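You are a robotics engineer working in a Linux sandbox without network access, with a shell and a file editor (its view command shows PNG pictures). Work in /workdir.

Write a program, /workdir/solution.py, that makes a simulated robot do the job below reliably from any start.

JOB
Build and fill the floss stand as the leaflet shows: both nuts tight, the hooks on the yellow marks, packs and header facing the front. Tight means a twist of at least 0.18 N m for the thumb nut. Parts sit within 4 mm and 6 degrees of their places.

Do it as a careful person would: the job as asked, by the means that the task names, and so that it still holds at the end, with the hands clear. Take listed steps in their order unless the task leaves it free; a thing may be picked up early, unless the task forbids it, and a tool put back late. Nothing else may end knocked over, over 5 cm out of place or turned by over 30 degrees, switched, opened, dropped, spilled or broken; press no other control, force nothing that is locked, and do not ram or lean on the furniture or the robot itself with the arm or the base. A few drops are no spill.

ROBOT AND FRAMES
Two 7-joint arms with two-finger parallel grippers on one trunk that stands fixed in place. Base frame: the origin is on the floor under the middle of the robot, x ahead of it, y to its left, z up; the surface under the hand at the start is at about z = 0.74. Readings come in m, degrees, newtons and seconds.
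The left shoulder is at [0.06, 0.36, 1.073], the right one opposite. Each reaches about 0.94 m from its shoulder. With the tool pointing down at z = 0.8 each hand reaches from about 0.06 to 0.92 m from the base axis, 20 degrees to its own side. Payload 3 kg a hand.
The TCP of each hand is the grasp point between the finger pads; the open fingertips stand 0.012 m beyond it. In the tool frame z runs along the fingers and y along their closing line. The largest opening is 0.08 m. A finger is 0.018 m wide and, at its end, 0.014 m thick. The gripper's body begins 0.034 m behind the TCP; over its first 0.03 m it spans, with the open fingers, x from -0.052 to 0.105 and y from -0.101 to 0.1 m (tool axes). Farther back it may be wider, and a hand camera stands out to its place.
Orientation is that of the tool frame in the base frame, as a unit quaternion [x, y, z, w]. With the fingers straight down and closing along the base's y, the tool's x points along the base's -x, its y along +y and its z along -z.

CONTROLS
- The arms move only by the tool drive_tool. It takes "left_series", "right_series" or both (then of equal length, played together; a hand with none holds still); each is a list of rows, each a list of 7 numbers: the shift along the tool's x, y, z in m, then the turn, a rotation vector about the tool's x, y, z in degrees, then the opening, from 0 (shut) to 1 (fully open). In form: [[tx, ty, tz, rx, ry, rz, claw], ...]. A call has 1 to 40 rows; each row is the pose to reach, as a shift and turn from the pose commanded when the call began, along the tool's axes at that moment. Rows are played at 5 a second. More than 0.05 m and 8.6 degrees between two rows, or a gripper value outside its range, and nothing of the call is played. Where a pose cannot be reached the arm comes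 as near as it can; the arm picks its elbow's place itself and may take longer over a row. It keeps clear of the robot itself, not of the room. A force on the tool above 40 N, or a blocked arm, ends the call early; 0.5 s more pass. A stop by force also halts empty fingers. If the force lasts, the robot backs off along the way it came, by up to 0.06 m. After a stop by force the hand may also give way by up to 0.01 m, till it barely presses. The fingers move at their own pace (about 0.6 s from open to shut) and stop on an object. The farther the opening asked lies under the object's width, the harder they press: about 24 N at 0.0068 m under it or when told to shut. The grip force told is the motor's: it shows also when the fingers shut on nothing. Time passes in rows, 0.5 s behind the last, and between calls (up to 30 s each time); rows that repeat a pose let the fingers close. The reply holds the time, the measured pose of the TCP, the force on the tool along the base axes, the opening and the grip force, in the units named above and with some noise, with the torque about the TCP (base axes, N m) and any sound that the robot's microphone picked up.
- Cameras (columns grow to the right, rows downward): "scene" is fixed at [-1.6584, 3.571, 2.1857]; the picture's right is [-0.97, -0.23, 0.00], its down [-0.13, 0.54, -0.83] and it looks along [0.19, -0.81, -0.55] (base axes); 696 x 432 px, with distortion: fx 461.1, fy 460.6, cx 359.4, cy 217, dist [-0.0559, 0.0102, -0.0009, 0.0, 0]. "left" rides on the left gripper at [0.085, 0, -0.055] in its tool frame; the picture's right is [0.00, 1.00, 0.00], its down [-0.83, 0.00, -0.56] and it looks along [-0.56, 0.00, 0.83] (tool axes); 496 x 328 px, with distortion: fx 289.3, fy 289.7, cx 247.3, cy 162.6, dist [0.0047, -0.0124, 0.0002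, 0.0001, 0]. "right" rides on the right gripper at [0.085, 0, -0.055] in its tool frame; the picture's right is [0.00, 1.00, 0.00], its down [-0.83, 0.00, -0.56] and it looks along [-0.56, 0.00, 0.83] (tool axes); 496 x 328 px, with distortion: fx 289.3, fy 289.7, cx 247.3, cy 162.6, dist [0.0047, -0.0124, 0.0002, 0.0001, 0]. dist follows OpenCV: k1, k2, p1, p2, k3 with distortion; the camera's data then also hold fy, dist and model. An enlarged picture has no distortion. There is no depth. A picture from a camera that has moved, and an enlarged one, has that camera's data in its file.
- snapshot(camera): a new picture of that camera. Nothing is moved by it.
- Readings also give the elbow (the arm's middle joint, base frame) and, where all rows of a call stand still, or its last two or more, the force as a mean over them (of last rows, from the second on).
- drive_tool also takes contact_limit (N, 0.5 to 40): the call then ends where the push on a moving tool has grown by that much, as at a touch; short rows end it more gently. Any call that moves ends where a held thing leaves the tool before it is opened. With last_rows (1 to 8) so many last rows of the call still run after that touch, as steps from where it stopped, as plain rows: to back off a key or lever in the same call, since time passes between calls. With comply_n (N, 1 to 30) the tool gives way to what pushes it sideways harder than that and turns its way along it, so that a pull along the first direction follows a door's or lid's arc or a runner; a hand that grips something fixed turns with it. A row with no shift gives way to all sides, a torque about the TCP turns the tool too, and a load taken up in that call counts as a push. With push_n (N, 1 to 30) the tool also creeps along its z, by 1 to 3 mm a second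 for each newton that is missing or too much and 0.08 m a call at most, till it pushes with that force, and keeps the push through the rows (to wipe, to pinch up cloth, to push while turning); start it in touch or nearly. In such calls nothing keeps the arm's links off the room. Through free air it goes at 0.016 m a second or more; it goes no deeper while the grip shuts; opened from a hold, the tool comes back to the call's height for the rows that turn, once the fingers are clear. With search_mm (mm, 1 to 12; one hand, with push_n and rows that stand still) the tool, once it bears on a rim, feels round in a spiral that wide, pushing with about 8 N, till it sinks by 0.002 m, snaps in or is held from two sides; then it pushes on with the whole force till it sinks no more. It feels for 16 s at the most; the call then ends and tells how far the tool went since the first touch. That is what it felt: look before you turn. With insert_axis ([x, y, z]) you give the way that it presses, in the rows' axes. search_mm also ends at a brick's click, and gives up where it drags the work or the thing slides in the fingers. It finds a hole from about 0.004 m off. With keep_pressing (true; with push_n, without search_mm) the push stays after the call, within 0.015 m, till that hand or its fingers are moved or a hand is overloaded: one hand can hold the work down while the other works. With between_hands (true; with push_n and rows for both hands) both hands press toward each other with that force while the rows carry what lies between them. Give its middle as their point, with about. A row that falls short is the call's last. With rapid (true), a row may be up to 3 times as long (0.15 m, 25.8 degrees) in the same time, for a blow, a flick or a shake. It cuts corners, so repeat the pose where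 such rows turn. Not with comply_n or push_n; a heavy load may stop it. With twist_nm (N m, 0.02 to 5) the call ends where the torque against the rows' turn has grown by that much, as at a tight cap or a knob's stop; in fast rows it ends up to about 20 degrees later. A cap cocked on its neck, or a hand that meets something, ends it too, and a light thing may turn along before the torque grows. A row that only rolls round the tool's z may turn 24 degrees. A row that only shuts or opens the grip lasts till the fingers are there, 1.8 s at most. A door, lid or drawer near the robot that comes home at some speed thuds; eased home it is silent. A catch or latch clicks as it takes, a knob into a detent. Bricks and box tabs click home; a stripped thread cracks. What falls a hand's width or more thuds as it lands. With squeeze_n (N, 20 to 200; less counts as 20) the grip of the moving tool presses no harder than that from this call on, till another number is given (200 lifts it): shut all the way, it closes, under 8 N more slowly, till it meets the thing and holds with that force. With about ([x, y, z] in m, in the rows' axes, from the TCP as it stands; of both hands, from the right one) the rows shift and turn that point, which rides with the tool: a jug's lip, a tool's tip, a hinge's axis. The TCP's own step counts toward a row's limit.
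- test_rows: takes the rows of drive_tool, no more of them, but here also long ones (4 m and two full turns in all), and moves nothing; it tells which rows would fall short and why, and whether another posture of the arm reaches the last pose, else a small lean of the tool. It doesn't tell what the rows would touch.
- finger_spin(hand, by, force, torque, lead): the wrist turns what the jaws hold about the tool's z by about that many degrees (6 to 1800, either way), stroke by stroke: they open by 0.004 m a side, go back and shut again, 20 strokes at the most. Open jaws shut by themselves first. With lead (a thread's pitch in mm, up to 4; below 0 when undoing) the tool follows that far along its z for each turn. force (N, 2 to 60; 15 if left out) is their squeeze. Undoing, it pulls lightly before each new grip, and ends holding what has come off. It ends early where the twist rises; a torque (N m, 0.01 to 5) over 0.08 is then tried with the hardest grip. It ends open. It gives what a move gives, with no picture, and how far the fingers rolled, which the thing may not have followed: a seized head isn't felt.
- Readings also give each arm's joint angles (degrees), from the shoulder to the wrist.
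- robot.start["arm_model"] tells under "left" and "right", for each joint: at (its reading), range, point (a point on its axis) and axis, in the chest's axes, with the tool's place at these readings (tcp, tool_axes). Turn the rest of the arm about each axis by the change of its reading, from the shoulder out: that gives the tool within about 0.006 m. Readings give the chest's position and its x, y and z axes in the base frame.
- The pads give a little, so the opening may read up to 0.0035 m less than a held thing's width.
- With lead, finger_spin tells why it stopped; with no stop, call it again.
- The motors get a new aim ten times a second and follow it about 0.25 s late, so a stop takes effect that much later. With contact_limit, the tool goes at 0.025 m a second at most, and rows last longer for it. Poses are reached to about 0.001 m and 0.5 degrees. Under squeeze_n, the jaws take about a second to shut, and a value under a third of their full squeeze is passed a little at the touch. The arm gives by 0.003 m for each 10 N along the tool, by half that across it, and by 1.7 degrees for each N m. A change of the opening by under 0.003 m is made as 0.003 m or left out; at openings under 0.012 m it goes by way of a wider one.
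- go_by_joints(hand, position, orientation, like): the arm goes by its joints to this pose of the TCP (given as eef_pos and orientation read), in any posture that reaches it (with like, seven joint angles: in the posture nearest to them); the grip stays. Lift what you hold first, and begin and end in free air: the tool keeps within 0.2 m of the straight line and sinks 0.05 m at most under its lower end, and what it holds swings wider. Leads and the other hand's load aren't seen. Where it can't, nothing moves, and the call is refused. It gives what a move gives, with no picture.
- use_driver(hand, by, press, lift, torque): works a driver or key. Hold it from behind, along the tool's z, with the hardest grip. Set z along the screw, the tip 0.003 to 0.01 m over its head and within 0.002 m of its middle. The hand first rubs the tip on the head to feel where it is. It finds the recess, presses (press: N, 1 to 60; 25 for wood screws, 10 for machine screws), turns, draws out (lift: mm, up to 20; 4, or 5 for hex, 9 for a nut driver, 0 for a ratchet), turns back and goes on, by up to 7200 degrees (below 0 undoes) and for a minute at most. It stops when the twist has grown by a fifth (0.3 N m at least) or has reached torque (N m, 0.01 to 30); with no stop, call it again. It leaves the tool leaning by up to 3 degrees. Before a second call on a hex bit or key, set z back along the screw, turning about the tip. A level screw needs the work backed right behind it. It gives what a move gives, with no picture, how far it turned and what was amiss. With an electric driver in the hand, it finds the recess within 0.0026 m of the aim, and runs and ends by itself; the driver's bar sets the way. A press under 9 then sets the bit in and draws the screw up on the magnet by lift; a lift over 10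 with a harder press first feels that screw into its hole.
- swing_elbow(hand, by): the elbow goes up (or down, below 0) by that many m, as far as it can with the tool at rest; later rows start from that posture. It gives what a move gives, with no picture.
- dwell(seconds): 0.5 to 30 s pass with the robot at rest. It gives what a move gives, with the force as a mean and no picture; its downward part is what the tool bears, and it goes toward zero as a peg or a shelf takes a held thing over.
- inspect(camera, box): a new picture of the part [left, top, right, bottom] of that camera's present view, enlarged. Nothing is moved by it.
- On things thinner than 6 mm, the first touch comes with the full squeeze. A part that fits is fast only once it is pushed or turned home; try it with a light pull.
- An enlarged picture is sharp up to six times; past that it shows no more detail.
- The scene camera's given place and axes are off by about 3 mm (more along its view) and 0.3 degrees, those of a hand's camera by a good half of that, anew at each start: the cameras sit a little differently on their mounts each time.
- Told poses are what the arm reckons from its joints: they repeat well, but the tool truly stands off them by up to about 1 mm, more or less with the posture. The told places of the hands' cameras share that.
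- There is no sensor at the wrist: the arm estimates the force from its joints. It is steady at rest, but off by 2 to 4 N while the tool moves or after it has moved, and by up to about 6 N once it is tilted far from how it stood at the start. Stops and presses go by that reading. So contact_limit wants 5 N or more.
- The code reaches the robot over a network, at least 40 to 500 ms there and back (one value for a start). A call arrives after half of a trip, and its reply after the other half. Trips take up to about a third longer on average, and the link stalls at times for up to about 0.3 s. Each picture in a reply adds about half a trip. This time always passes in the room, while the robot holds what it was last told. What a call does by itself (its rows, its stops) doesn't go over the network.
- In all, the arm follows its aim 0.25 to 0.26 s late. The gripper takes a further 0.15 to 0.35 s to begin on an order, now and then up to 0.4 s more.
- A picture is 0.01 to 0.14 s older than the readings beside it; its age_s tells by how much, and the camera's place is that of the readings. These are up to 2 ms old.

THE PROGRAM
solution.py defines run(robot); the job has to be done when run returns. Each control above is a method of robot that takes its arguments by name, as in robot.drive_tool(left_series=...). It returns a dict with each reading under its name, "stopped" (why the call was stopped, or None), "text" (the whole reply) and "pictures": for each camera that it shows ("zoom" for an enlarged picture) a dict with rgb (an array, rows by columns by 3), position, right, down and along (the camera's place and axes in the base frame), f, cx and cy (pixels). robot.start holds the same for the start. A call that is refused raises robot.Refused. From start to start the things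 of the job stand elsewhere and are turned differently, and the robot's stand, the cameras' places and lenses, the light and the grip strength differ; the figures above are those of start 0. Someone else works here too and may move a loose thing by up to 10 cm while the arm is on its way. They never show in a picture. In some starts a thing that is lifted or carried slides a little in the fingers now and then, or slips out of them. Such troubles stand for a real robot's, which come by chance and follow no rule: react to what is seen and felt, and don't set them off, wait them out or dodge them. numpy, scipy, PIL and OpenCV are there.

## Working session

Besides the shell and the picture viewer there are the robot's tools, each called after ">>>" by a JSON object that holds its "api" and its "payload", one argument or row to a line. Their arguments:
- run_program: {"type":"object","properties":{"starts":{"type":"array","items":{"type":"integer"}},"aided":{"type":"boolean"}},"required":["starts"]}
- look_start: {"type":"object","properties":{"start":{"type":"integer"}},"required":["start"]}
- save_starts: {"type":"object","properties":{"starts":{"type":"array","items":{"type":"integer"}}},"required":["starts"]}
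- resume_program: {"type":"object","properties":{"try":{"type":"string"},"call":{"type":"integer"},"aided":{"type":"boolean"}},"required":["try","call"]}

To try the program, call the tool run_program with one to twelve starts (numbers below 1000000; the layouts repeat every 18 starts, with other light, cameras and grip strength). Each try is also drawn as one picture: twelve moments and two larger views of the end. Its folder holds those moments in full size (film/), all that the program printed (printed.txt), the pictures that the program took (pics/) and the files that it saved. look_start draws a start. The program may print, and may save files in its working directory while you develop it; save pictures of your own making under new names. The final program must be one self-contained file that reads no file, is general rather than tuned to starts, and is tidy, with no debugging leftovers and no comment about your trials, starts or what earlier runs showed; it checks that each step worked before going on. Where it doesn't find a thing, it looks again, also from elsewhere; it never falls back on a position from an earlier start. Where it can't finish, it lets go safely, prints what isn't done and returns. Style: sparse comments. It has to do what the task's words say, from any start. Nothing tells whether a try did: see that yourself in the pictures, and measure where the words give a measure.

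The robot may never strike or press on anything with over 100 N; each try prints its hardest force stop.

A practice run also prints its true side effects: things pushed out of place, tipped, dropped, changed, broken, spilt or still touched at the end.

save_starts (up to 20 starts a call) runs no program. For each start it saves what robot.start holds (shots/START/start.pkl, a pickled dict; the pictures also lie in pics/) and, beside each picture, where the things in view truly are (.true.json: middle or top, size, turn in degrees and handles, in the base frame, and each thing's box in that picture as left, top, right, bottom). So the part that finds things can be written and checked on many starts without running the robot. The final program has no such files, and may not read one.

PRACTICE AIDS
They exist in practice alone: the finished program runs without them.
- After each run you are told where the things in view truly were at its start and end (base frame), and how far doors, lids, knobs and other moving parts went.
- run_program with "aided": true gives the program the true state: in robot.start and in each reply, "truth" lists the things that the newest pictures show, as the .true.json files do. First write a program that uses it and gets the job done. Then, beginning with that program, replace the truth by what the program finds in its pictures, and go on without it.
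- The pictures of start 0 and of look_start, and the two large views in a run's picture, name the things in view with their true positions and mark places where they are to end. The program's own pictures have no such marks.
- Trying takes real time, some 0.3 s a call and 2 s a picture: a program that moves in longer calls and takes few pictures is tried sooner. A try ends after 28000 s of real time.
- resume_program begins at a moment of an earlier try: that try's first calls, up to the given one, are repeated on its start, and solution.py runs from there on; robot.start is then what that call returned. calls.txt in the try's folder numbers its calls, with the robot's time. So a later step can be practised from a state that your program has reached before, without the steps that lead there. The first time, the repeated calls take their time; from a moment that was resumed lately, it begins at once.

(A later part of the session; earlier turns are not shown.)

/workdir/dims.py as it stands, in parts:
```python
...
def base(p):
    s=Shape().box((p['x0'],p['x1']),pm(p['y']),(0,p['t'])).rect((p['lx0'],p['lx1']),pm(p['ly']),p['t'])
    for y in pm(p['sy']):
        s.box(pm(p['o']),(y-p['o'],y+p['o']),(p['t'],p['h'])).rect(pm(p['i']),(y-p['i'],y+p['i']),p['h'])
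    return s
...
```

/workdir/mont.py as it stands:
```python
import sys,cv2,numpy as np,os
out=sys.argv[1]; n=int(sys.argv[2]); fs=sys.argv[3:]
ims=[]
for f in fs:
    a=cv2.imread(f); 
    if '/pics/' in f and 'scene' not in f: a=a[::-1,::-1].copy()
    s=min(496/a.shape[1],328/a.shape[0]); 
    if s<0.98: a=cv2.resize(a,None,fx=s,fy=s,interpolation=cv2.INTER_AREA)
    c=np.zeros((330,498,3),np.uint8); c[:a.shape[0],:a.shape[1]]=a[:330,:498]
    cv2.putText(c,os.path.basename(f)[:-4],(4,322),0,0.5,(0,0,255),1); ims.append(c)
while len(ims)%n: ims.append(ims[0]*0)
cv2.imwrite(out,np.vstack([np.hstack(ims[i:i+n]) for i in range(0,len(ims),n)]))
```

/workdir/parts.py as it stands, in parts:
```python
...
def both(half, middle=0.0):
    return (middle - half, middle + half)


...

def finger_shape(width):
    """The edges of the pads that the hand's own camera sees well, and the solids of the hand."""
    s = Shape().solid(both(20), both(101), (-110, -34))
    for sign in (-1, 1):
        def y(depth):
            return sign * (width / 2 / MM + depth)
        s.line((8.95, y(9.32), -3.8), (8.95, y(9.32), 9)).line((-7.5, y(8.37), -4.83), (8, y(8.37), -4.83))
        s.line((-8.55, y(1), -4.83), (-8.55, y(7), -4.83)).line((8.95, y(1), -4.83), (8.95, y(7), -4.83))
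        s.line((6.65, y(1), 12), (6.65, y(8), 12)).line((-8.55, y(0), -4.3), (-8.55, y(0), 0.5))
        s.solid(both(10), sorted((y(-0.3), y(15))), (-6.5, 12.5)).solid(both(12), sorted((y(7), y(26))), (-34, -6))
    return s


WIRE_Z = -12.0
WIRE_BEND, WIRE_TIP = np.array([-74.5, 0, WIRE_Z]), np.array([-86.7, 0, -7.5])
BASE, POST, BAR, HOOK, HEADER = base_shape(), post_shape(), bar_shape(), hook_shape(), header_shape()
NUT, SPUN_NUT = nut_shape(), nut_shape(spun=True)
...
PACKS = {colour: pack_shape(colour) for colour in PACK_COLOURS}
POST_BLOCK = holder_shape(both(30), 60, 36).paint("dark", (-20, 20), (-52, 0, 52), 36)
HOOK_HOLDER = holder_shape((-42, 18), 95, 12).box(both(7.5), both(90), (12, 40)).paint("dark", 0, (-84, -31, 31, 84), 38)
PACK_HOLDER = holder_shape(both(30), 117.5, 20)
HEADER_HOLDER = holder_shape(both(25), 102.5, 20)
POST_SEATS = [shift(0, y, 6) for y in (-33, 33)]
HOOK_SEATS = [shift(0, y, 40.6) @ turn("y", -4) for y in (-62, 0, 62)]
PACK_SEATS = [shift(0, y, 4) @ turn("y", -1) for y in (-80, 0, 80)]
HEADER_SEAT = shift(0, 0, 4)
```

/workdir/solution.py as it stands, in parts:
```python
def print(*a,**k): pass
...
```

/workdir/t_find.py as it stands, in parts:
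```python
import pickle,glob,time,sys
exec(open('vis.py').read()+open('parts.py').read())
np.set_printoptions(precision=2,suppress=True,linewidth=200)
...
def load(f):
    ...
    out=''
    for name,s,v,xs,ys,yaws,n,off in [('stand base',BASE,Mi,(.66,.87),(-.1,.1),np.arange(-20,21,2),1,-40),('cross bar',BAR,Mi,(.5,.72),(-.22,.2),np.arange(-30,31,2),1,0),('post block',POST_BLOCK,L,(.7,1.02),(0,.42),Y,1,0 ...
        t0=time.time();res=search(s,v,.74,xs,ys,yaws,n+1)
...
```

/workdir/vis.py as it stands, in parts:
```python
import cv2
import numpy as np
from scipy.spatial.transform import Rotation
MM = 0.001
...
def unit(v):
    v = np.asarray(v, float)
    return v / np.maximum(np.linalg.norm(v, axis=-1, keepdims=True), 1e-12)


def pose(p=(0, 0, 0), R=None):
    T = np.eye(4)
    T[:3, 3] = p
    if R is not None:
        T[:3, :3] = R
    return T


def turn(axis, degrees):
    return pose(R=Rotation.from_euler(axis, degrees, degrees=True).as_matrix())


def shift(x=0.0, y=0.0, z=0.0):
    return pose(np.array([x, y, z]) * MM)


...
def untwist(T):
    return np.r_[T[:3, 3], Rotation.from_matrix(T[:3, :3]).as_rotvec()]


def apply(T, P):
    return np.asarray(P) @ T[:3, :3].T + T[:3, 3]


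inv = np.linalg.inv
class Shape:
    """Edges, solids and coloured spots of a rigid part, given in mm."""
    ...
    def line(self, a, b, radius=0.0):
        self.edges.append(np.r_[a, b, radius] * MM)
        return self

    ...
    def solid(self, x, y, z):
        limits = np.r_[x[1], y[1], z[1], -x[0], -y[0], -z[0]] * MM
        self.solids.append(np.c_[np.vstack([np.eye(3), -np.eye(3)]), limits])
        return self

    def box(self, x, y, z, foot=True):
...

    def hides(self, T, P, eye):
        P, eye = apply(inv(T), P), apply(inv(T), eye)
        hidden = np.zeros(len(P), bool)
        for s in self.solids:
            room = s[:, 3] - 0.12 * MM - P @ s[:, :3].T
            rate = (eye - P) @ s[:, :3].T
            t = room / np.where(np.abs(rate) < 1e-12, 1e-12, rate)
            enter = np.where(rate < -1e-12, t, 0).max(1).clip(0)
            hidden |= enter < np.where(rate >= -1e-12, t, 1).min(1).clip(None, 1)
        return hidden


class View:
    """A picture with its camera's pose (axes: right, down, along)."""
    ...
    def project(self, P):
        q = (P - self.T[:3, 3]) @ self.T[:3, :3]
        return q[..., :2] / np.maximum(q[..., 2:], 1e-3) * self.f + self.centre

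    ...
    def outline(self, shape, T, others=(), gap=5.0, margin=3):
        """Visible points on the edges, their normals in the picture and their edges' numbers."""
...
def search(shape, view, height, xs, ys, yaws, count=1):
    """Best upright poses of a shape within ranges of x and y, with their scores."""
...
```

View /workdir/v/a.png

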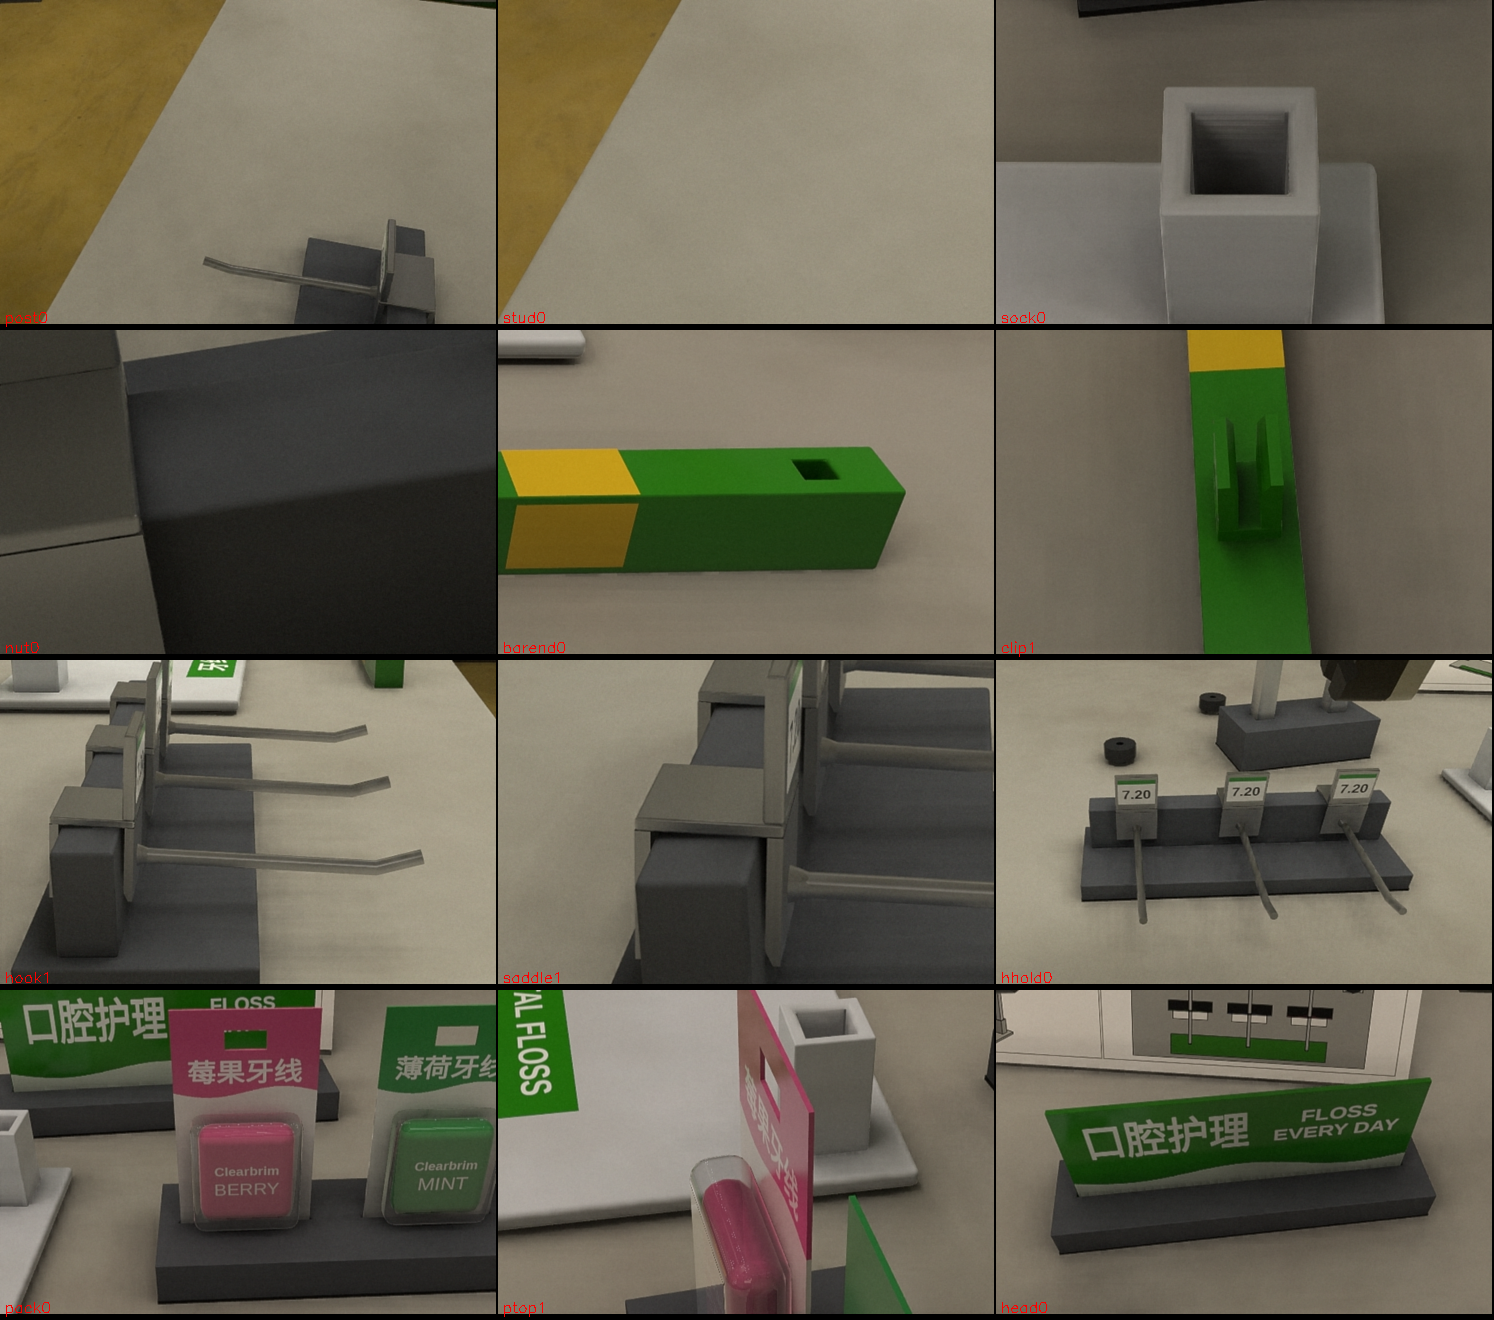

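```bash
cd /workdir && python3 - <<'E'
import json,glob,numpy as np,pickle
for k in range(18):
    T={}
    for f in glob.glob(f'shots/{k}/pics/*.true.json'):
        d=json.load(open(f)); d=d if isinstance(d,list) else d.get('things',d)
        for t in d: T.setdefault(t['name'],{})[tuple(t['centre'])]=t
    def s(n): return ' '.join(f"({c[0]:.2f},{c[1]:.2f},{t['yaw']+90:.0f})" for c,t in T.get(n,{}).items())
    print(k,'leaf',s('leaflet'),'head',s('header card'),'block',s('post block'),'nuts',s('thumb nut'),'hook',s('hook holder'),'pack',s('pack holder'))
print(list(T['leaflet'].values()))
d=pickle.load(open('runs/007_start20/data.pkl','rb'))
p=d['mid']['pictures']['zoom'];print({k:v for k,v in p.items() if k!='rgb'})
E
python3 mont.py v/a.png 3 runs/007_start20/{left_over,right_over,mid,leaf,leafz}.png 2>/dev/null || (ls runs/007_start20/pics | head -20)
```

```text
0 leaf  head (0.84,-0.26,0) block (0.85,0.14,-7) nuts (0.75,0.23,-31) (0.83,0.35,-20) hook (0.64,0.28,-24) pack (0.66,-0.33,-31)
1 leaf  head (0.87,-0.19,7) block (0.84,0.26,12) nuts (0.94,0.32,26) (0.82,0.41,-1) hook (0.68,0.33,2) pack (0.73,-0.32,3)
2 leaf  head (0.83,-0.33,-2) block  nuts  hook  pack (0.62,-0.30,2)
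3 leaf  head (0.79,-0.33,-9) block (0.82,0.26,2) nuts (0.92,0.38,8) (0.84,0.40,37) hook (0.70,0.28,-6) pack (0.66,-0.32,-3)
4 leaf  head (0.87,-0.28,-18) block (0.82,0.24,-22) nuts (0.76,0.43,-30) (0.82,0.35,-15) hook (0.70,0.30,5) pack (0.73,-0.30,-2)
5 leaf  head (0.90,-0.25,-5) block  nuts (0.74,0.42,-1) (0.84,0.38,-29) hook (0.72,0.27,8) pack (0.73,-0.35,-12)
6 leaf  head (0.80,-0.32,9) block  nuts (0.76,0.43,-24) (0.75,0.33,28) hook (0.64,0.30,15) pack (0.63,-0.34,-20)
7 leaf  head (0.78,-0.30,4) block  nuts (0.85,0.42,3) (0.73,0.40,-6) hook (0.62,0.29,-2) pack (0.64,-0.34,10)
8 leaf  head (0.83,-0.27,5) block  nuts (0.78,0.42,15) (0.88,0.33,-24) hook (0.66,0.27,-3) pack (0.64,-0.31,-22)
9 leaf  head (0.87,-0.31,2) block (0.83,0.23,1) nuts (0.86,0.42,-36) (0.74,0.42,-36) hook (0.65,0.31,-14) pack (0.74,-0.34,3)
10 leaf  head (0.89,-0.24,26) block (0.84,0.18,-1) nuts (0.78,0.29,-21) (0.86,0.30,17) hook (0.68,0.27,11) pack (0.72,-0.29,23)
11 leaf  head (0.86,-0.34,-33) block (0.85,0.20,6) nuts (0.87,0.41,-24) (0.92,0.36,4) hook (0.68,0.32,31) pack (0.61,-0.30,8)
12 leaf  head (0.79,-0.29,3) block (0.86,0.23,6) nuts (0.86,0.42,-18) (0.78,0.28,34) hook (0.66,0.27,30) pack (0.66,-0.33,-20)
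13 leaf  head (0.79,-0.29,-17) block  nuts (0.86,0.30,9) (0.75,0.28,-20) hook (0.66,0.31,10) pack (0.66,-0.29,10)
14 leaf  head (0.85,-0.27,10) block (0.87,0.14,3) nuts (0.76,0.36,-28) (0.84,0.36,-30) hook (0.62,0.29,15) pack (0.66,-0.35,-25)
15 leaf  head (0.86,-0.30,-21) block  nuts (0.82,0.29,-19) (0.82,0.38,-29) hook (0.68,0.34,26) pack (0.68,-0.30,5)
16 leaf  head (0.84,-0.18,3) block  nuts (0.85,0.36,26) (0.79,0.41,-2) hook (0.70,0.28,-17) pack (0.66,-0.30,-15)
17 leaf  head (0.84,-0.35,-18) block  nuts (0.80,0.42,22) (0.86,0.35,-14) hook (0.66,0.27,11) pack (0.64,-0.33,-16)
000_left.json
000_left.png
000_right.json
000_right.png
000_scene.json
000_scene.png
003_zoom.json
003_zoom.png
004_zoom.json
004_zoom.png
005_zoom.json
005_zoom.png
006_zoom.json
006_zoom.png
008_zoom.json
008_zoom.png
009_zoom.json
009_zoom.png
013_zoom.json
013_zoom.pngTraceback (most recent call last):
  File "<stdin>", line 9, in <module>
KeyError: 'leaflet'
```

```bash
cd /workdir && python3 - <<'E'
import json,glob,numpy as np,pickle,cv2
ims=[]
for f in sorted(glob.glob('runs/00[78]*/data.pkl')):
    d=pickle.load(open(f,'rb'));T={}
    for src in [d['start']]+[d[k]['truth'] for k in d if k!='start']:
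        for t in src: T.setdefault(t['name'],{})[tuple(np.round(t['centre'],2))]=t
    def s(n): return ' '.join(f"({c[0]:.2f},{c[1]:.2f},{t['yaw']+90:.0f})" for c,t in T.get(n,{}).items())
    print(f[9:16],'leaf',s('leaflet'),'head',s('header card'),'block',s('post block'),'nuts',s('thumb nut'))
print(list(T['leaflet'].values()))
d=pickle.load(open('runs/007_start20/data.pkl','rb'))
p=d['mid']['pictures']['zoom'];print({k:v for k,v in p.items() if k!='rgb'})
E
P=runs/007_start20/pics; python3 mont.py v/a.png 3 $P/003_zoom.png $P/006_zoom.png $P/*13_zoom.png $P/*15_zoom.png $P/*16_zoom.png; ls $P | tail -8
```

```text
start20 leaf  head (0.83,-0.32,-2) block  nuts (0.91,0.39,-26) (0.85,0.40,0)
start18 leaf  head (0.84,-0.26,0) block (0.85,0.14,-7) nuts (0.75,0.23,-31) (0.83,0.35,-20)
start19 leaf  head (0.87,-0.19,7) block  nuts (0.94,0.32,26) (0.82,0.41,-1)
start21 leaf  head (0.79,-0.33,-9) block (0.82,0.26,2) nuts (0.92,0.38,8) (0.84,0.40,37)
start22 leaf (1.03,0.06,1) head (0.87,-0.28,-18) block (0.82,0.24,-22) nuts (0.76,0.43,-30) (0.82,0.35,-15)
start23 leaf  head (0.90,-0.25,-5) block (0.83,0.25,-11) nuts (0.74,0.42,-1) (0.84,0.38,-29)
start24 leaf  head (0.80,-0.32,9) block  nuts (0.76,0.43,-24) (0.75,0.32,28)
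start25 leaf  head (0.78,-0.30,4) block (0.83,0.26,36) nuts (0.85,0.42,3) (0.73,0.40,-6)
start26 leaf  head (0.83,-0.27,5) block (0.87,0.21,20) nuts (0.78,0.42,15) (0.88,0.33,-24)
start27 leaf  head (0.87,-0.31,2) block (0.83,0.23,2) nuts (0.86,0.42,-36) (0.74,0.42,-36)
start28 leaf  head (0.89,-0.24,26) block (0.84,0.18,-1) nuts (0.78,0.29,-21) (0.86,0.30,17)
start29 leaf  head (0.86,-0.34,-33) block  nuts (0.87,0.41,-24) (0.92,0.36,4)
start30 leaf (0.97,-0.12,10) head (0.78,-0.29,3) block (0.86,0.22,6) nuts (0.86,0.42,-18) (0.78,0.28,34)
[{'name': 'leaflet', 'centre': [0.966, -0.121, 0.873], 'size': [0.42, 0.193, 0.265], 'yaw': -80.0, 'tilt': 0, 'foot_top_z': [0.74, 1.005]}]
{'position': array([ 0.4402, -0.0288,  1.1811]), 'right': array([-4.0e-04,  1.0e+00,  2.8e-03]), 'down': array([ 0.87  , -0.001 ,  0.4931]), 'along': array([ 0.4931,  0.0027, -0.87  ]), 'f': 283.8, 'cx': 247.3, 'cy': 160.7, 'age_s': 0.02}
008_zoom.json
008_zoom.png
009_zoom.json
009_zoom.png
013_zoom.json
013_zoom.png
015_zoom.json
015_zoom.png[ WARN:0@0.026] global loadsave.cpp:275 findDecoder imread_('runs/007_start20/pics/*16_zoom.png'): can't open/read file: check file path/integrity
Traceback (most recent call last):
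  File "/workdir/mont.py", line 6, in <module>
    if '/pics/' in f and 'scene' not in f: a=a[::-1,::-1].copy()
                                             ~^^^^^^^^^^^
TypeError: 'NoneType' object is not subscriptable
```

```bash
cd /workdir && python3 mont.py v/a.png 3 runs/007_start20/pics/{003,006,015}_zoom.png runs/008_start{28,29,23,27,19,30}/pics/015_zoom.png
```

```text
(no output)
```

View /workdir/v/a.png

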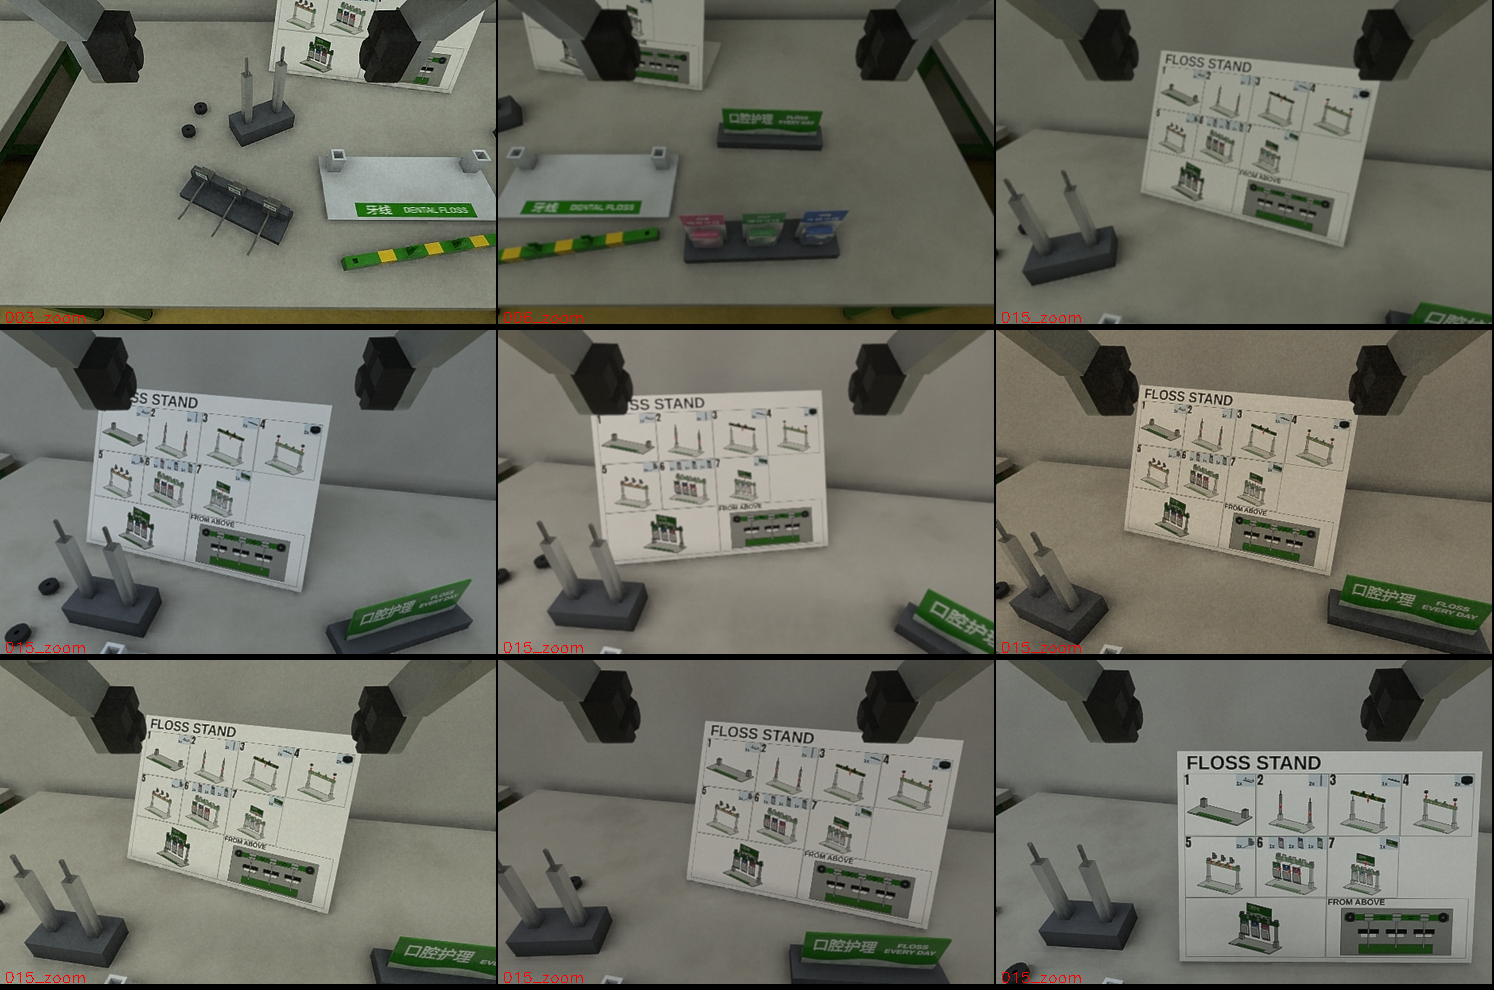

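```bash
cd /workdir && python3 - <<'E'
s=open('parts.py').read()
old=s[s.index('def finger_shape'):s.index('WIRE_Z = -12.0')]
new='''def pad_shape(width):
    """The edges of the finger pads that the hand's own camera sees well."""
    s = Shape()
    for sign in (-1, 1):
        y = sign * (width / 2 / MM + np.array([0, 1, 7, 8, 8.37, 9.33]))
        s.line((8.97, y[5], -3.8), (8.97, y[5], 9)).line((-7.5, y[4], -5.48), (8, y[4], -5.48))
        s.line((-8.53, y[1], -5.48), (-8.53, y[2], -5.48)).line((8.97, y[1], -5.48), (8.97, y[2], -5.48))
        s.line((5.89, y[1], 12), (5.89, y[3], 12)).line((-8.53, y[0], -4.3), (-8.53, y[0], 0.5))
    return s


def hand_shape(width):
    s = Shape().box(both(21), both(101), (-50, -34)).box((-52, 32), both(101), (-105, -50))
    s.box((68, 106), both(18), (-110, -40)).box(both(55), both(55), (-270, -105))
    for sign in (-1, 1):
        y = sign * (width / 2 / MM + np.array([0, 5, 14, 26]))
        s.box(both(9), sorted(y[[0, 2]]), (-8, 12)).box(both(12), sorted(y[[1, 3]]), (-34, -8))
    return s


'''
s=s.replace(old,new).replace('shift(0, y, 4) @ turn("y", -1)','shift(-4.3, y, 4) @ turn("y", -1)')
open('parts.py','w').write(s)
s=open('vis.py').read()
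s=s.replace('''    def hides(self, T, P, eye):''','''    @cached_property
    def dots(self):
        return np.vstack([np.linspace(e[:3], e[3:6], int(np.linalg.norm(e[:3] - e[3:6]) / 0.012) + 2) for e in self.edges])

    def distance(self, Ts, P):
        """For each of the poses, about how far the nearest of the points lies from the solids."""
        P = P @ Ts[:, :3, :3].transpose(0, 2, 1) + Ts[:, None, :3, 3]
        return np.min([(P @ s[:, :3].T - s[:, 3]).max(2).min(1) for s in self.solids], axis=0)

    def hides(self, T, P, eye):''')
s=s.replace('import cv2\n','from functools import cached_property\nfrom itertools import product\n\nimport cv2\n')
open('vis.py','w').write(s)
E
cat > arm.py <<'E'


DOWN = pose(R=np.diag([-1.0, 1.0, -1.0]))
MOUNT = shift(85, 0, -55) @ turn("y", -np.degrees(np.arctan2(85, 125))) @ turn("z", 90)
FULL_OPENING = 80 * MM
REACH = 0.714


class Trouble(Exception):
    pass


class Thing:
    def __init__(self, name, shape, T):
        self.name, self.shape, self.T = name, shape, T

    def at(self, x=0.0, y=0.0, z=0.0):
        return (self.T @ shift(x, y, z))[:3, 3]


def aim(yaw=0.0, pitch=0.0, roll=0.0):
    """The tool's turn: fingers down, tipped toward the heading yaw by pitch."""
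    return turn("ZYX", [yaw, -pitch, roll]) @ DOWN


def raised(T, mm):
    return shift(z=mm) @ T


def apart(A, B):
    """The distance (mm) and the angle (degrees) between two poses."""
    d = untwist(inv(A) @ B)
    return np.linalg.norm(d[:3]) / MM, np.degrees(np.linalg.norm(d[3:]))


def camera_pose(picture):
    axes = np.array([picture[k] for k in ("right", "down", "along")]).T
    return pose(picture["position"], Rotation.from_matrix(axes).as_matrix())


def clearance(shape, Ts, obstacles):
    gaps = np.full(len(Ts), 1.0)
    for other, T in obstacles:
        between = inv(T) @ Ts
        gaps = np.minimum(gaps, np.minimum(other.distance(between, shape.dots), shape.distance(inv(between), other.dots)))
    return gaps


class Hand:
    def __init__(self, robot, side, things):
        self.robot, self.side, self.things = robot, side, things
        self.sign = 1 if side == "left" else -1
        self.shoulder = np.array([0.06, 0.36 * self.sign, 1.073])
        self.other = self.held = self.grip = None
        reply = robot.snapshot(camera=side)
        self.read(reply)
        self.claw = min(self.width / FULL_OPENING, 1.0)
        self.mount = MOUNT
        self.offset = pose((self.T @ MOUNT)[:3, 3] - reply["pictures"][side]["position"])

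    def read(self, reply):
        self.T = pose(reply[self.side + "_eef_pos"], Rotation.from_quat(reply[self.side + "_orientation"]).as_matrix())
        self.width = reply[self.side + "_width"]
        self.force = np.array(reply[self.side + "_ft_force"])
        self.reply = reply
        if self.held:
            self.held.T = self.T @ self.grip
        return reply

    def body(self):
        return hand_shape(self.width), self.T

    def obstacles(self, *skipped):
        return [(t.shape, t.T) for t in self.things if t not in skipped] + [self.other.body()]

    def angles(self, T):
        yaw, pitch, roll = Rotation.from_matrix((T @ DOWN)[:3, :3]).as_euler("ZYX", degrees=True)
        middle = -50 * self.sign
        return np.array([(yaw - middle + 180) % 360 + middle - 180, -pitch, roll])

    def stretch(self, T):
        """How far from the shoulder the wrist has to be."""
        d = T[:3, 3] - 0.207 * T[:3, 2] - self.shoulder
        along = d @ T[:3, 2]
        return np.hypot(along, np.sqrt(max(d @ d - along ** 2, 0)) - 0.088)

    def glide(self, goals, step):
        poses = [self.T]
        for goal in goals:
            a, b = (np.r_[T[:3, 3], self.angles(T)] for T in (poses[-1], goal))
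            count = int(np.ceil(max(np.linalg.norm((b - a)[:3]) / step, np.linalg.norm((b - a)[3:]) / 7) - 1e-6))
            poses += [pose(v[:3]) @ aim(*v[3:]) for v in np.linspace(a, b, count + 1)[1:]]
        return poses[1:] or [self.T]

    def play(self, poses, **options):
        """Drives through the poses; tells why it stopped early, if it did."""
        for first in range(0, len(poses), 24):
            moves = [untwist(inv(self.T) @ T) for T in poses[first:first + 24]]
            rows = [np.r_[d[:3], np.degrees(d[3:]), self.claw].tolist() for d in moves]
            stopped = self.read(self.robot.drive_tool(**{self.side + "_series": rows}, **options))["stopped"]
            if stopped:
                return stopped
        return None

    def go(self, *goals, step=0.02, **options):
        return self.play(self.glide(goals, step), **options)

    def settle(self, goal):
        for _ in range(4):
            distance, angle = apart(self.T, goal)
            if distance < 0.25 and angle < 0.15:
                break
            self.go(goal, step=0.01)

    def open(self, width):
        self.claw = float(np.clip(width * MM / FULL_OPENING, 0, 1))
        self.play([self.T])

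    def route(self, goal, step):
        """A reachable way to the goal that keeps clear of everything, or None."""
        shape = hand_shape(self.width)
        if self.held:
            shape.add(self.held.shape, self.grip)
        obstacles = self.obstacles(self.held) + [(TABLE, np.eye(4))]
        ends = np.array([self.T, goal])
        end_gaps = clearance(shape, ends, obstacles)
        ways = []
        for rise, pull in product((0, 0.03, 0.06, 0.1, 0.15, 0.2, 0.26), (0, 0.06, 0.15)):
            level = ends[:, 2, 3].min() + rise
            vias = [pose(np.r_[pull * unit(self.shoulder - T[:3, 3])[:2], max(level - T[2, 3], 0)]) @ T for T in ends]
            ways += [[*vias, goal], [vias[0], goal], [vias[1], goal]]
        for way in sorted(ways, key=lambda way: len(self.glide(way, 0.01))):
            poses = np.array(self.glide(way, 0.015))
            if max(map(self.stretch, poses)) <= max(REACH, *map(self.stretch, ends)) + 0.002:
                gone = np.linalg.norm(poses[:, None, :3, 3] - ends[:, :3, 3], axis=2)
                wanted = np.minimum((end_gaps - 0.002 + 0.2 * gone).min(1), 0.025)
                if (clearance(shape, poses, obstacles) >= wanted).all():
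                    return self.glide(way, step)
        return None

    def travel(self, goal):
        poses = self.route(goal, 0.025 if self.held else 0.04)
        if poses is None:
            raise Trouble(f"the {self.side} hand has no free way")
        stopped = self.play(poses)
        if stopped or apart(self.T, goal)[0] > 8:
            raise Trouble(f"the {self.side} hand did not get through: {stopped}")

    def vantage(self, point, yaw, pitch, distance):
        """The tool's pose that has the point in the middle of its camera's picture."""
        return pose(point) @ aim(yaw, pitch) @ pose(R=MOUNT[:3, :3]) @ pose((0, 0, -distance)) @ inv(MOUNT)

    def zoom(self, box):
        picture = self.robot.inspect(camera=self.side, box=[int(round(b)) for b in box])["pictures"]["zoom"]
        tool = self.offset @ camera_pose(picture) @ inv(MOUNT)
        return View(picture, tool @ self.mount, [self.body(), self.other.body()])

    def photo(self, point=None, width=None):
        """A picture of a field so many mm wide around the point, or of the whole view."""
        size = np.array([496, 324])
        if point is None:
            return self.zoom([0, 0, *size])
        q = apply(inv(self.T @ self.mount), point)
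        half = size / 2 * np.clip(width * MM / q[2] * 289 / size[0], 1 / 6, 1)
        middle = np.clip(q[:2] / q[2] * 289 + size / 2, half, size - half)
        return self.zoom([*(middle - half), *(middle + half)])

    def calibrate(self):
        """Finds how the camera sits on its mount from the open fingers in its picture."""
        views = [self.zoom(box) for box in ((70, 225, 190, 328), (310, 225, 430, 328))]
        for view in views:
            view.T, view.blockers = MOUNT, []
        T, quality = fit(pad_shape(self.width), np.eye(4), views, (1.3, 1.3, 3, 0.15, 0.15, 0.15), frame=MOUNT)
        if quality > 0.5:
            self.mount = inv(T) @ MOUNT
E
cat >> parts.py <<'E'
TABLE_Z = 0.74
TABLE = Shape().solid((300, 1500), both(900), (0, TABLE_Z / MM)).line((1500, 0, 0), (1500, 1, 0))
E
cat > dev.py <<'E'


# ---------------- development only ----------------
import pickle, time, sys, traceback
np.set_printoptions(precision=2, suppress=True, linewidth=220)
LOG = open("log.txt", "w")
def log(*a):
    print(*a, file=LOG, flush=True)
def six(T):
    d = untwist(T); return np.r_[d[:3] / MM, np.degrees(d[3:])]
class Spy:
    def __init__(s, robot):
        s.r = robot; s.start = robot.start; s.Refused = robot.Refused; s.n = 0; s.truth = {}
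    def __getattr__(s, name):
        f = getattr(s.r, name)
        def call(**kw):
            r = f(**kw); s.n += 1
            for t in r.get("truth", []) or []:
                s.truth[(t["name"], tuple(np.round(t["centre"], 1)))] = t
            if name in ("inspect", "snapshot"):
                return r
            side = kw.get("hand") or ("left" if "left_series" in kw else "right")
            opts = {k: v for k, v in kw.items() if not k.endswith("_series")}
            rows = kw.get(side + "_series", [])
            if name == "test_rows":
                log(s.n, name, r["text"]); return r
            log(f"#{s.n} t={r['time_s']:.0f} {name[:5]} {side[0]} n={len(rows)} {opts or ''} p={np.array(r[side+'_eef_pos'])*1000} F={np.array(r[side+'_ft_force'])} w={r[side+'_width']*1000:.1f}", "STOP " + str(r["stopped"]) if r["stopped"] else "")
            extra = [l for l in r["text"].split("\n") if l and not l.startswith(("time_s", "left_", "right_", "chest", "truth"))]
            if extra: log("     ", " | ".join(extra)[:500])
            return r
        return call
def draw(view, items):
    im = cv2.resize(view.rgb[:, :, ::-1], None, fx=2, fy=2, interpolation=cv2.INTER_CUBIC).copy()
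    for shape, T, others, col in items:
        P, _, _ = view.outline(shape, T, others, gap=3.0)
        for u in view.project(P):
            cv2.circle(im, tuple(np.rint((u + 0.5) * 2 - 0.5).astype(int)), 1, col, -1)
    return im[::-1, ::-1]
_fit = fit
FITS = [0]
def fit(shape, T, views, sigma, frame=None, others=(), wide=True):
    R, q = _fit(shape, T, views, sigma, frame, others, wide)
    FITS[0] += 1
    name = next((k for k, v in globals().items() if v is shape), "?")
    f = T if frame is None else frame
    log(f"   fit{FITS[0]} {name} q={q:.2f} d={np.r_[(R @ inv(T) @ f)[:3,3]-f[:3,3]]*1000} r={six(R @ inv(T))[3:]} at={R[:3,3]*1000}")
    for k, v in enumerate(views):
        cv2.imwrite(f"fit{FITS[0]:03d}_{k}.jpg", draw(v, [(shape, R, others, (0, 0, 255))]))
    pickle.dump((name, shape.__dict__, T, [(dict(rgb=v.rgb, f=v.f, cx=v.centre[0], cy=v.centre[1]), v.T, [(s.__dict__, B) for s, B in v.blockers]) for v in views], sigma, frame, [(s.__dict__, B) for s, B in others], R), open(f"fit{FITS[0]:03d}.pkl", "wb"))
    return R, q
_run = run
def run(robot):
    t0 = time.process_time()
    try:
        (globals().get("trial") or _run)(Spy(robot))
    except Exception:
        log(traceback.format_exc()); print(traceback.format_exc()[-600:])
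    log("cpu", time.process_time() - t0)
E
cat > build.sh <<'E'
#!/bin/bash
# build.sh [dev [trial.py]]
cd /workdir
cat vis.py parts.py arm.py job.py > solution.py
if [ "$1" = dev ]; then cat dev.py $2 >> solution.py; fi
python3 -c "import ast;ast.parse(open('solution.py').read())" && wc -l solution.py
E
chmod +x build.sh
cat > job.py <<'E'


YAWS = np.arange(-48, 49, 4)
FLAT = (4, 4, 0, 0, 0, 3)


class Job:
    def __init__(self, robot):
        self.robot, self.things = robot, []
        self.left, self.right = Hand(robot, "left", self.things), Hand(robot, "right", self.things)
        self.left.other, self.right.other = self.right, self.left

    def add(self, name, shape, T):
        self.things.append(Thing(name, shape, T))
        return self.things[-1]

    def around(self, *things):
        return [(t.shape, t.T) for t in self.things if t not in things]

    def find(self, name, shape, view, xs, ys, yaws, count=1):
        found = [fit(shape, T, [view], FLAT)[0] for score, T in search(shape, view, TABLE_Z, xs, ys, yaws, count)]
        return [self.add(name, shape, T) for T in found]

    def survey(self):
        left, right = self.left, self.right
        for hand in (left, right):
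            hand.open(80)
            hand.travel(pose((0.555, 0.28 * hand.sign, 1.135)) @ aim())
            hand.calibrate()
        view = left.photo()
        self.block, = self.find("post block", POST_BLOCK, view, (.7, 1.02), (0, .42), YAWS)
        self.rail, = self.find("hook holder", HOOK_HOLDER, view, (.52, .85), (.15, .47), YAWS)
        self.nuts = self.find("nut", NUT, view, (.55, 1.05), (.1, .56), [0], 2)
        view = right.photo()
        self.rack, = self.find("pack holder", PACK_HOLDER, view, (.52, .86), (-.47, -.17), YAWS)
        self.slot, = self.find("header holder", Shape().add(HEADER_HOLDER, np.eye(4)).add(HEADER, HEADER_SEAT), view, (.66, 1.02), (-.47, -.07), YAWS)
        self.slot.shape = HEADER_HOLDER
        self.posts = [self.add("post", POST, self.block.T @ seat) for seat in POST_SEATS]
        self.hooks = [self.add("hook", HOOK, self.rail.T @ seat) for seat in HOOK_SEATS]
        self.packs = [self.add("pack", PACKS["green"], self.rack.T @ seat) for seat in PACK_SEATS]
        self.header = self.add("header", HEADER, self.slot.T @ HEADER_SEAT)
        self.park(left)
        right.travel(pose((0.52, -0.03, 1.12)) @ aim(0, -5))
        view = right.photo()
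        self.base, = self.find("base", BASE, view, (.66, .87), (-.1, .1), YAWS / 2)
        self.bar, = self.find("bar", BAR, view, (.5, .72), (-.22, .2), YAWS / 2)
        self.park(right)

    def park(self, hand):
        hand.travel(pose((0.52, 0.4 * hand.sign, 1.08)) @ aim())

    def refine(self, thing, views, sigma, **options):
        thing.T, quality = fit(thing.shape, thing.T, views, sigma, others=self.around(thing), **options)
        return quality

    def observe(self, hand, spots, vantages, width, sigma):
        """Measures the held part against its targets with the other hand's camera."""
        eye, part, views = hand.other, hand.held, []
        for vantage in vantages:
            eye.travel(eye.vantage(np.mean([point for _, point in spots], axis=0), *vantage))
            for target, point in spots:
                view = eye.photo(point, width)
                T, quality = fit(target.shape, target.T, [view], (3, 3, 3, .1, .1, .1), pose(point), self.around(target))
                view.T = target.T @ inv(T) @ view.T
                views.append(view)
        self.refine(part, views, sigma, frame=hand.T)
        hand.grip = inv(hand.T) @ part.T

    def set_post(self, post, y):
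        hand = self.left
        hand.travel(hand.vantage(post.at(z=70), hand.angles(post.T)[0], 15, 0.3))
        views = [hand.photo(post.at(z=80), 330)]
        self.refine(self.block, views, FLAT)
        self.refine(post, views, (4, 4, .5, .5, .5, 2))
        grasp = shift(z=127) @ aim(0, 40)
        hand.open(45)
        hand.travel(post.T @ grasp @ shift(z=-60))
        views.append(hand.photo(post.at(z=120), 200))
        self.refine(post, views, (2, 2, 1, .7, .7, 2))
        hand.go(post.T @ grasp @ shift(z=-25))
        hand.go(post.T @ grasp, contact_limit=10)
        hand.settle(post.T @ grasp)
        hand.open(0)
        hand.held, hand.grip = post, inv(grasp)
        hand.go(raised(hand.T, 45), step=0.01)
        goal = self.base.T @ shift(0, y, 8) @ turn("z", -90)
        hand.travel(raised(goal, 52) @ inv(hand.grip))
        for _ in range(2):
            self.observe(hand, [(self.base, self.base.at(0, y, 58))], [(85, 20, .36), (15, 20, .38)], 140, (3, 1, 3, .7, 2, .7))
            hand.settle(raised(goal, 44) @ inv(hand.grip))
        hand.go(raised(goal, -2) @ inv(hand.grip), step=0.004, contact_limit=10)
        log("seated", six(inv(goal) @ post.T))
        hand.open(40)
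        hand.held = None
        hand.go(hand.T @ shift(z=-60))
        self.refine(post, [hand.other.photo(post.at(z=90), 300)], (1, 1, 3, 1, 1, 1))
        self.park(hand.other)


def run(robot):
    job = Job(robot)
    job.survey()
    for post, y in zip(job.posts, (-125, 125)):
        job.set_post(post, y)
    job.park(job.left)
E
./build.sh dev
```

```text
770 solution.py
```

>>> {"api": "run_program", "payload": {
  "starts": [1],
  "aided": true
}}

```text
start 1: the program ran to its end; ended at 0 s after 1 calls; force stops 0; side effects: none; picture: runs/009_start1/film.png
truly, at the start (base frame, m): stand post middle [0.833, 0.29, 0.831], turned -78.0 degrees; stand post middle [0.847, 0.225, 0.831], turned -78.0 degrees; cross bar middle [0.582, -0.051, 0.759], turned -88.0 degrees; display hook middle [0.648, 0.394, 0.78], turned -88.0 degrees; display hook middle [0.65, 0.332, 0.78], turned -88.0 degrees; display hook middle [0.653, 0.27, 0.78], turned -88.0 degrees; mint floss pack middle [0.724, -0.321, 0.8], turned -87.0 degrees; waxed floss pack middle [0.729, -0.401, 0.8], turned -87.0 degrees; berry floss pack middle [0.72, -0.241, 0.8], turned -87.0 degrees; header card middle [0.867, -0.192, 0.784], turned -83.0 degrees; thumb nut middle [0.938, 0.316, 0.748], turned -64.0 degrees; thumb nut middle [0.823, 0.41, 0.748], turned -91.0 degrees; hook holder middle [0.677, 0.333, 0.76], turned -88.0 degrees; pack holder middle [0.732, -0.321, 0.75], turned -87.0 degrees; post block middle [0.84, 0.257, 0.758], turned -78.0 degrees; stand base middle [0.725, 0.0, 0.764], turned -90.0 degrees
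truly, at the end (base frame, m): stand post middle [0.833, 0.29, 0.831], turned -78.0 degrees; stand post middle [0.847, 0.225, 0.831], turned -78.0 degrees; cross bar middle [0.582, -0.051, 0.759], turned -88.0 degrees; display hook middle [0.648, 0.394, 0.78], turned -88.0 degrees; display hook middle [0.65, 0.332, 0.78], turned -88.0 degrees; display hook middle [0.653, 0.27, 0.78], turned -88.0 degrees; mint floss pack middle [0.724, -0.321, 0.8], turned -87.0 degrees; waxed floss pack middle [0.729, -0.401, 0.8], turned -87.0 degrees; berry floss pack middle [0.72, -0.241, 0.8], turned -87.0 degrees; header card middle [0.867, -0.192, 0.784], turned -83.0 degrees; thumb nut middle [0.938, 0.316, 0.748], turned -64.0 degrees; thumb nut middle [0.823, 0.41, 0.748], turned -91.0 degrees; hook holder middle [0.677, 0.333, 0.76], turned -88.0 degrees; pack holder middle [0.732, -0.321, 0.75], turned -87.0 degrees; post block middle [0.84, 0.257, 0.758], turned -78.0 degrees; stand base middle [0.725, 0.0, 0.764], turned -90.0 degrees
~~~~~~~~~~~^^^^^^^^^^^^
  File "solution.py", line 708, in run
    job = Job(robot)
  File "solution.py", line 617, in __init__
    self.left, self.right = Hand(robot, "left", self.things), Hand(robot, "right", self.things)
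                            ~~~~^^^^^^^^^^^^^^^^^^^^^^^^^^^^
  File "solution.py", line 488, in __init__
    self.read(reply)
    ~~~~~~~~~^^^^^^^
  File "solution.py", line 494, in read
    self.T = pose(reply[self.side + "_eef_pos"], Rotation.from_quat(reply[self.side + "_orientation"]).as_matrix())
                  ~~~~~^^^^^^^^^^^^^^^^^^^^^^^^
KeyError: 'left_eef_pos'
```

```bash
cd /workdir && python3 - <<'E'
s=open('arm.py').read()
s=s.replace('''        reply = robot.snapshot(camera=side)
        self.read(reply)
''','''        self.read(robot.start)
''').replace('reply["pictures"][side]["position"])\n','robot.start["pictures"][side]["position"])\n')
open('arm.py','w').write(s)
s=open('dev.py').read()
s=s.replace('''s.n = 0; s.truth = {}
''','''s.n = 0; s.truth = {}
        if "left" not in (s.start.get("pictures") or {}):
            s.start = dict(robot.dwell(seconds=0.5))
            s.start["pictures"] = {h: robot.snapshot(camera=h)["pictures"][h] for h in ("left", "right")}
''')
open('dev.py','w').write(s)
E
./build.sh dev
```

```text
772 solution.py
```

>>> {"api": "run_program", "payload": {
  "starts": [1],
  "aided": true
}}

```text
start 1: the program ran to its end; ended at 7 s after 9 calls; force stops 0; side effects: none; picture: runs/010_start1/film.png
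truly, at the start (base frame, m): stand post middle [0.833, 0.29, 0.831], turned -78.0 degrees; stand post middle [0.847, 0.225, 0.831], turned -78.0 degrees; cross bar middle [0.582, -0.051, 0.759], turned -88.0 degrees; display hook middle [0.648, 0.394, 0.78], turned -88.0 degrees; display hook middle [0.65, 0.332, 0.78], turned -88.0 degrees; display hook middle [0.653, 0.27, 0.78], turned -88.0 degrees; mint floss pack middle [0.724, -0.321, 0.8], turned -87.0 degrees; waxed floss pack middle [0.729, -0.401, 0.8], turned -87.0 degrees; berry floss pack middle [0.72, -0.241, 0.8], turned -87.0 degrees; header card middle [0.867, -0.192, 0.784], turned -83.0 degrees; thumb nut middle [0.938, 0.316, 0.748], turned -64.0 degrees; thumb nut middle [0.823, 0.41, 0.748], turned -91.0 degrees; hook holder middle [0.677, 0.333, 0.76], turned -88.0 degrees; pack holder middle [0.732, -0.321, 0.75], turned -87.0 degrees; post block middle [0.84, 0.257, 0.758], turned -78.0 degrees; stand base middle [0.725, 0.0, 0.764], turned -90.0 degrees
truly, at the end (base frame, m): stand post middle [0.833, 0.29, 0.831], turned -78.0 degrees; stand post middle [0.847, 0.225, 0.831], turned -78.0 degrees; cross bar middle [0.582, -0.051, 0.759], turned -88.0 degrees; display hook middle [0.648, 0.394, 0.78], turned -88.0 degrees; display hook middle [0.65, 0.332, 0.78], turned -88.0 degrees; display hook middle [0.653, 0.27, 0.78], turned -88.0 degrees; mint floss pack middle [0.724, -0.321, 0.8], turned -87.0 degrees; waxed floss pack middle [0.729, -0.401, 0.8], turned -87.0 degrees; berry floss pack middle [0.72, -0.241, 0.8], turned -87.0 degrees; header card middle [0.867, -0.192, 0.784], turned -83.0 degrees; thumb nut middle [0.938, 0.316, 0.748], turned -64.0 degrees; thumb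 nut middle [0.823, 0.41, 0.748], turned -91.0 degrees; hook holder middle [0.677, 0.333, 0.76], turned -88.0 degrees; pack holder middle [0.732, -0.321, 0.75], turned -87.0 degrees
Traceback (most recent call last):
  File "solution.py", line 769, in run
    (globals().get("trial") or _run)(Spy(robot))
    ~~~~~~~~~~~~~~~~~~~~~~~~~~~~~~~~^^^^^^^^^^^^
  File "solution.py", line 708, in run
    job.survey()
    ~~~~~~~~~~^^
  File "solution.py", line 637, in survey
    self.block, = self.find("post block", POST_BLOCK, view, (.7, 1.02), (0, .42), YAWS)
    ^^^^^^^^^^^
ValueError: not enough values to unpack (expected 1, got 0)
```

```bash
cd /workdir && cat runs/010_start1/log.txt | cut -c1-260
```

```text
#1 t=1 drive l n=1  p=[ 615.   299.4 1078.9] F=[0.  0.1 0. ] w=80.0 
      left joints allow a turn about the tool's z of: [210.0, -110.0]
#2 t=3 drive l n=3  p=[ 554.9  280.2 1134.1] F=[1.2 0.1 0.9] w=80.0 
      left joints allow a turn about the tool's z of: [220.0, -110.0]
   fit1 ? q=0.90 d=[-0.28  0.21 -0.87] r=[ 0.21 -0.07 -0.14] at=[-0.34  0.21 -0.97]
#5 t=4 drive r n=1  p=[ 544.8 -252.8 1034.7] F=[-0.7  0.4  0. ] w=80.0 
      right joints allow a turn about the tool's z of: [100.0, -220.0]
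#6 t=6 drive r n=3  p=[ 555.1 -280.  1135.1] F=[-0.6 -0.4  0.1] w=80.0 
      right joints allow a turn about the tool's z of: [110.0, -220.0]
   fit2 ? q=0.90 d=[ 1.23  0.82 -3.03] r=[ 0.05 -0.09 -0.03] at=[ 1.14  0.82 -3.16]
Traceback (most recent call last):
  File "solution.py", line 769, in run
    (globals().get("trial") or _run)(Spy(robot))
    ~~~~~~~~~~~~~~~~~~~~~~~~~~~~~~~~^^^^^^^^^^^^
  File "solution.py", line 708, in run
    job.survey()
    ~~~~~~~~~~^^
  File "solution.py", line 637, in survey
    self.block, = self.find("post block", POST_BLOCK, view, (.7, 1.02), (0, .42), YAWS)
    ^^^^^^^^^^^
ValueError: not enough values to unpack (expected 1, got 0)

cpu 1.675660638
```

```bash
cd /workdir && python3 - <<'E'
s=open('vis.py').read()
s=s.replace('''        for s in self.solids:
            room =''','''        for s in self.solids:
            if (s[:, :3] @ eye < s[:, 3]).all():
                continue
            room =''')
open('vis.py','w').write(s)
s=open('dev.py').read()
s=s.replace('''"chest", "truth"))]''','''"chest", "truth")) and "joints allow" not in l]''')
open('dev.py','w').write(s)
E
./build.sh dev
```

```text
774 solution.py
```

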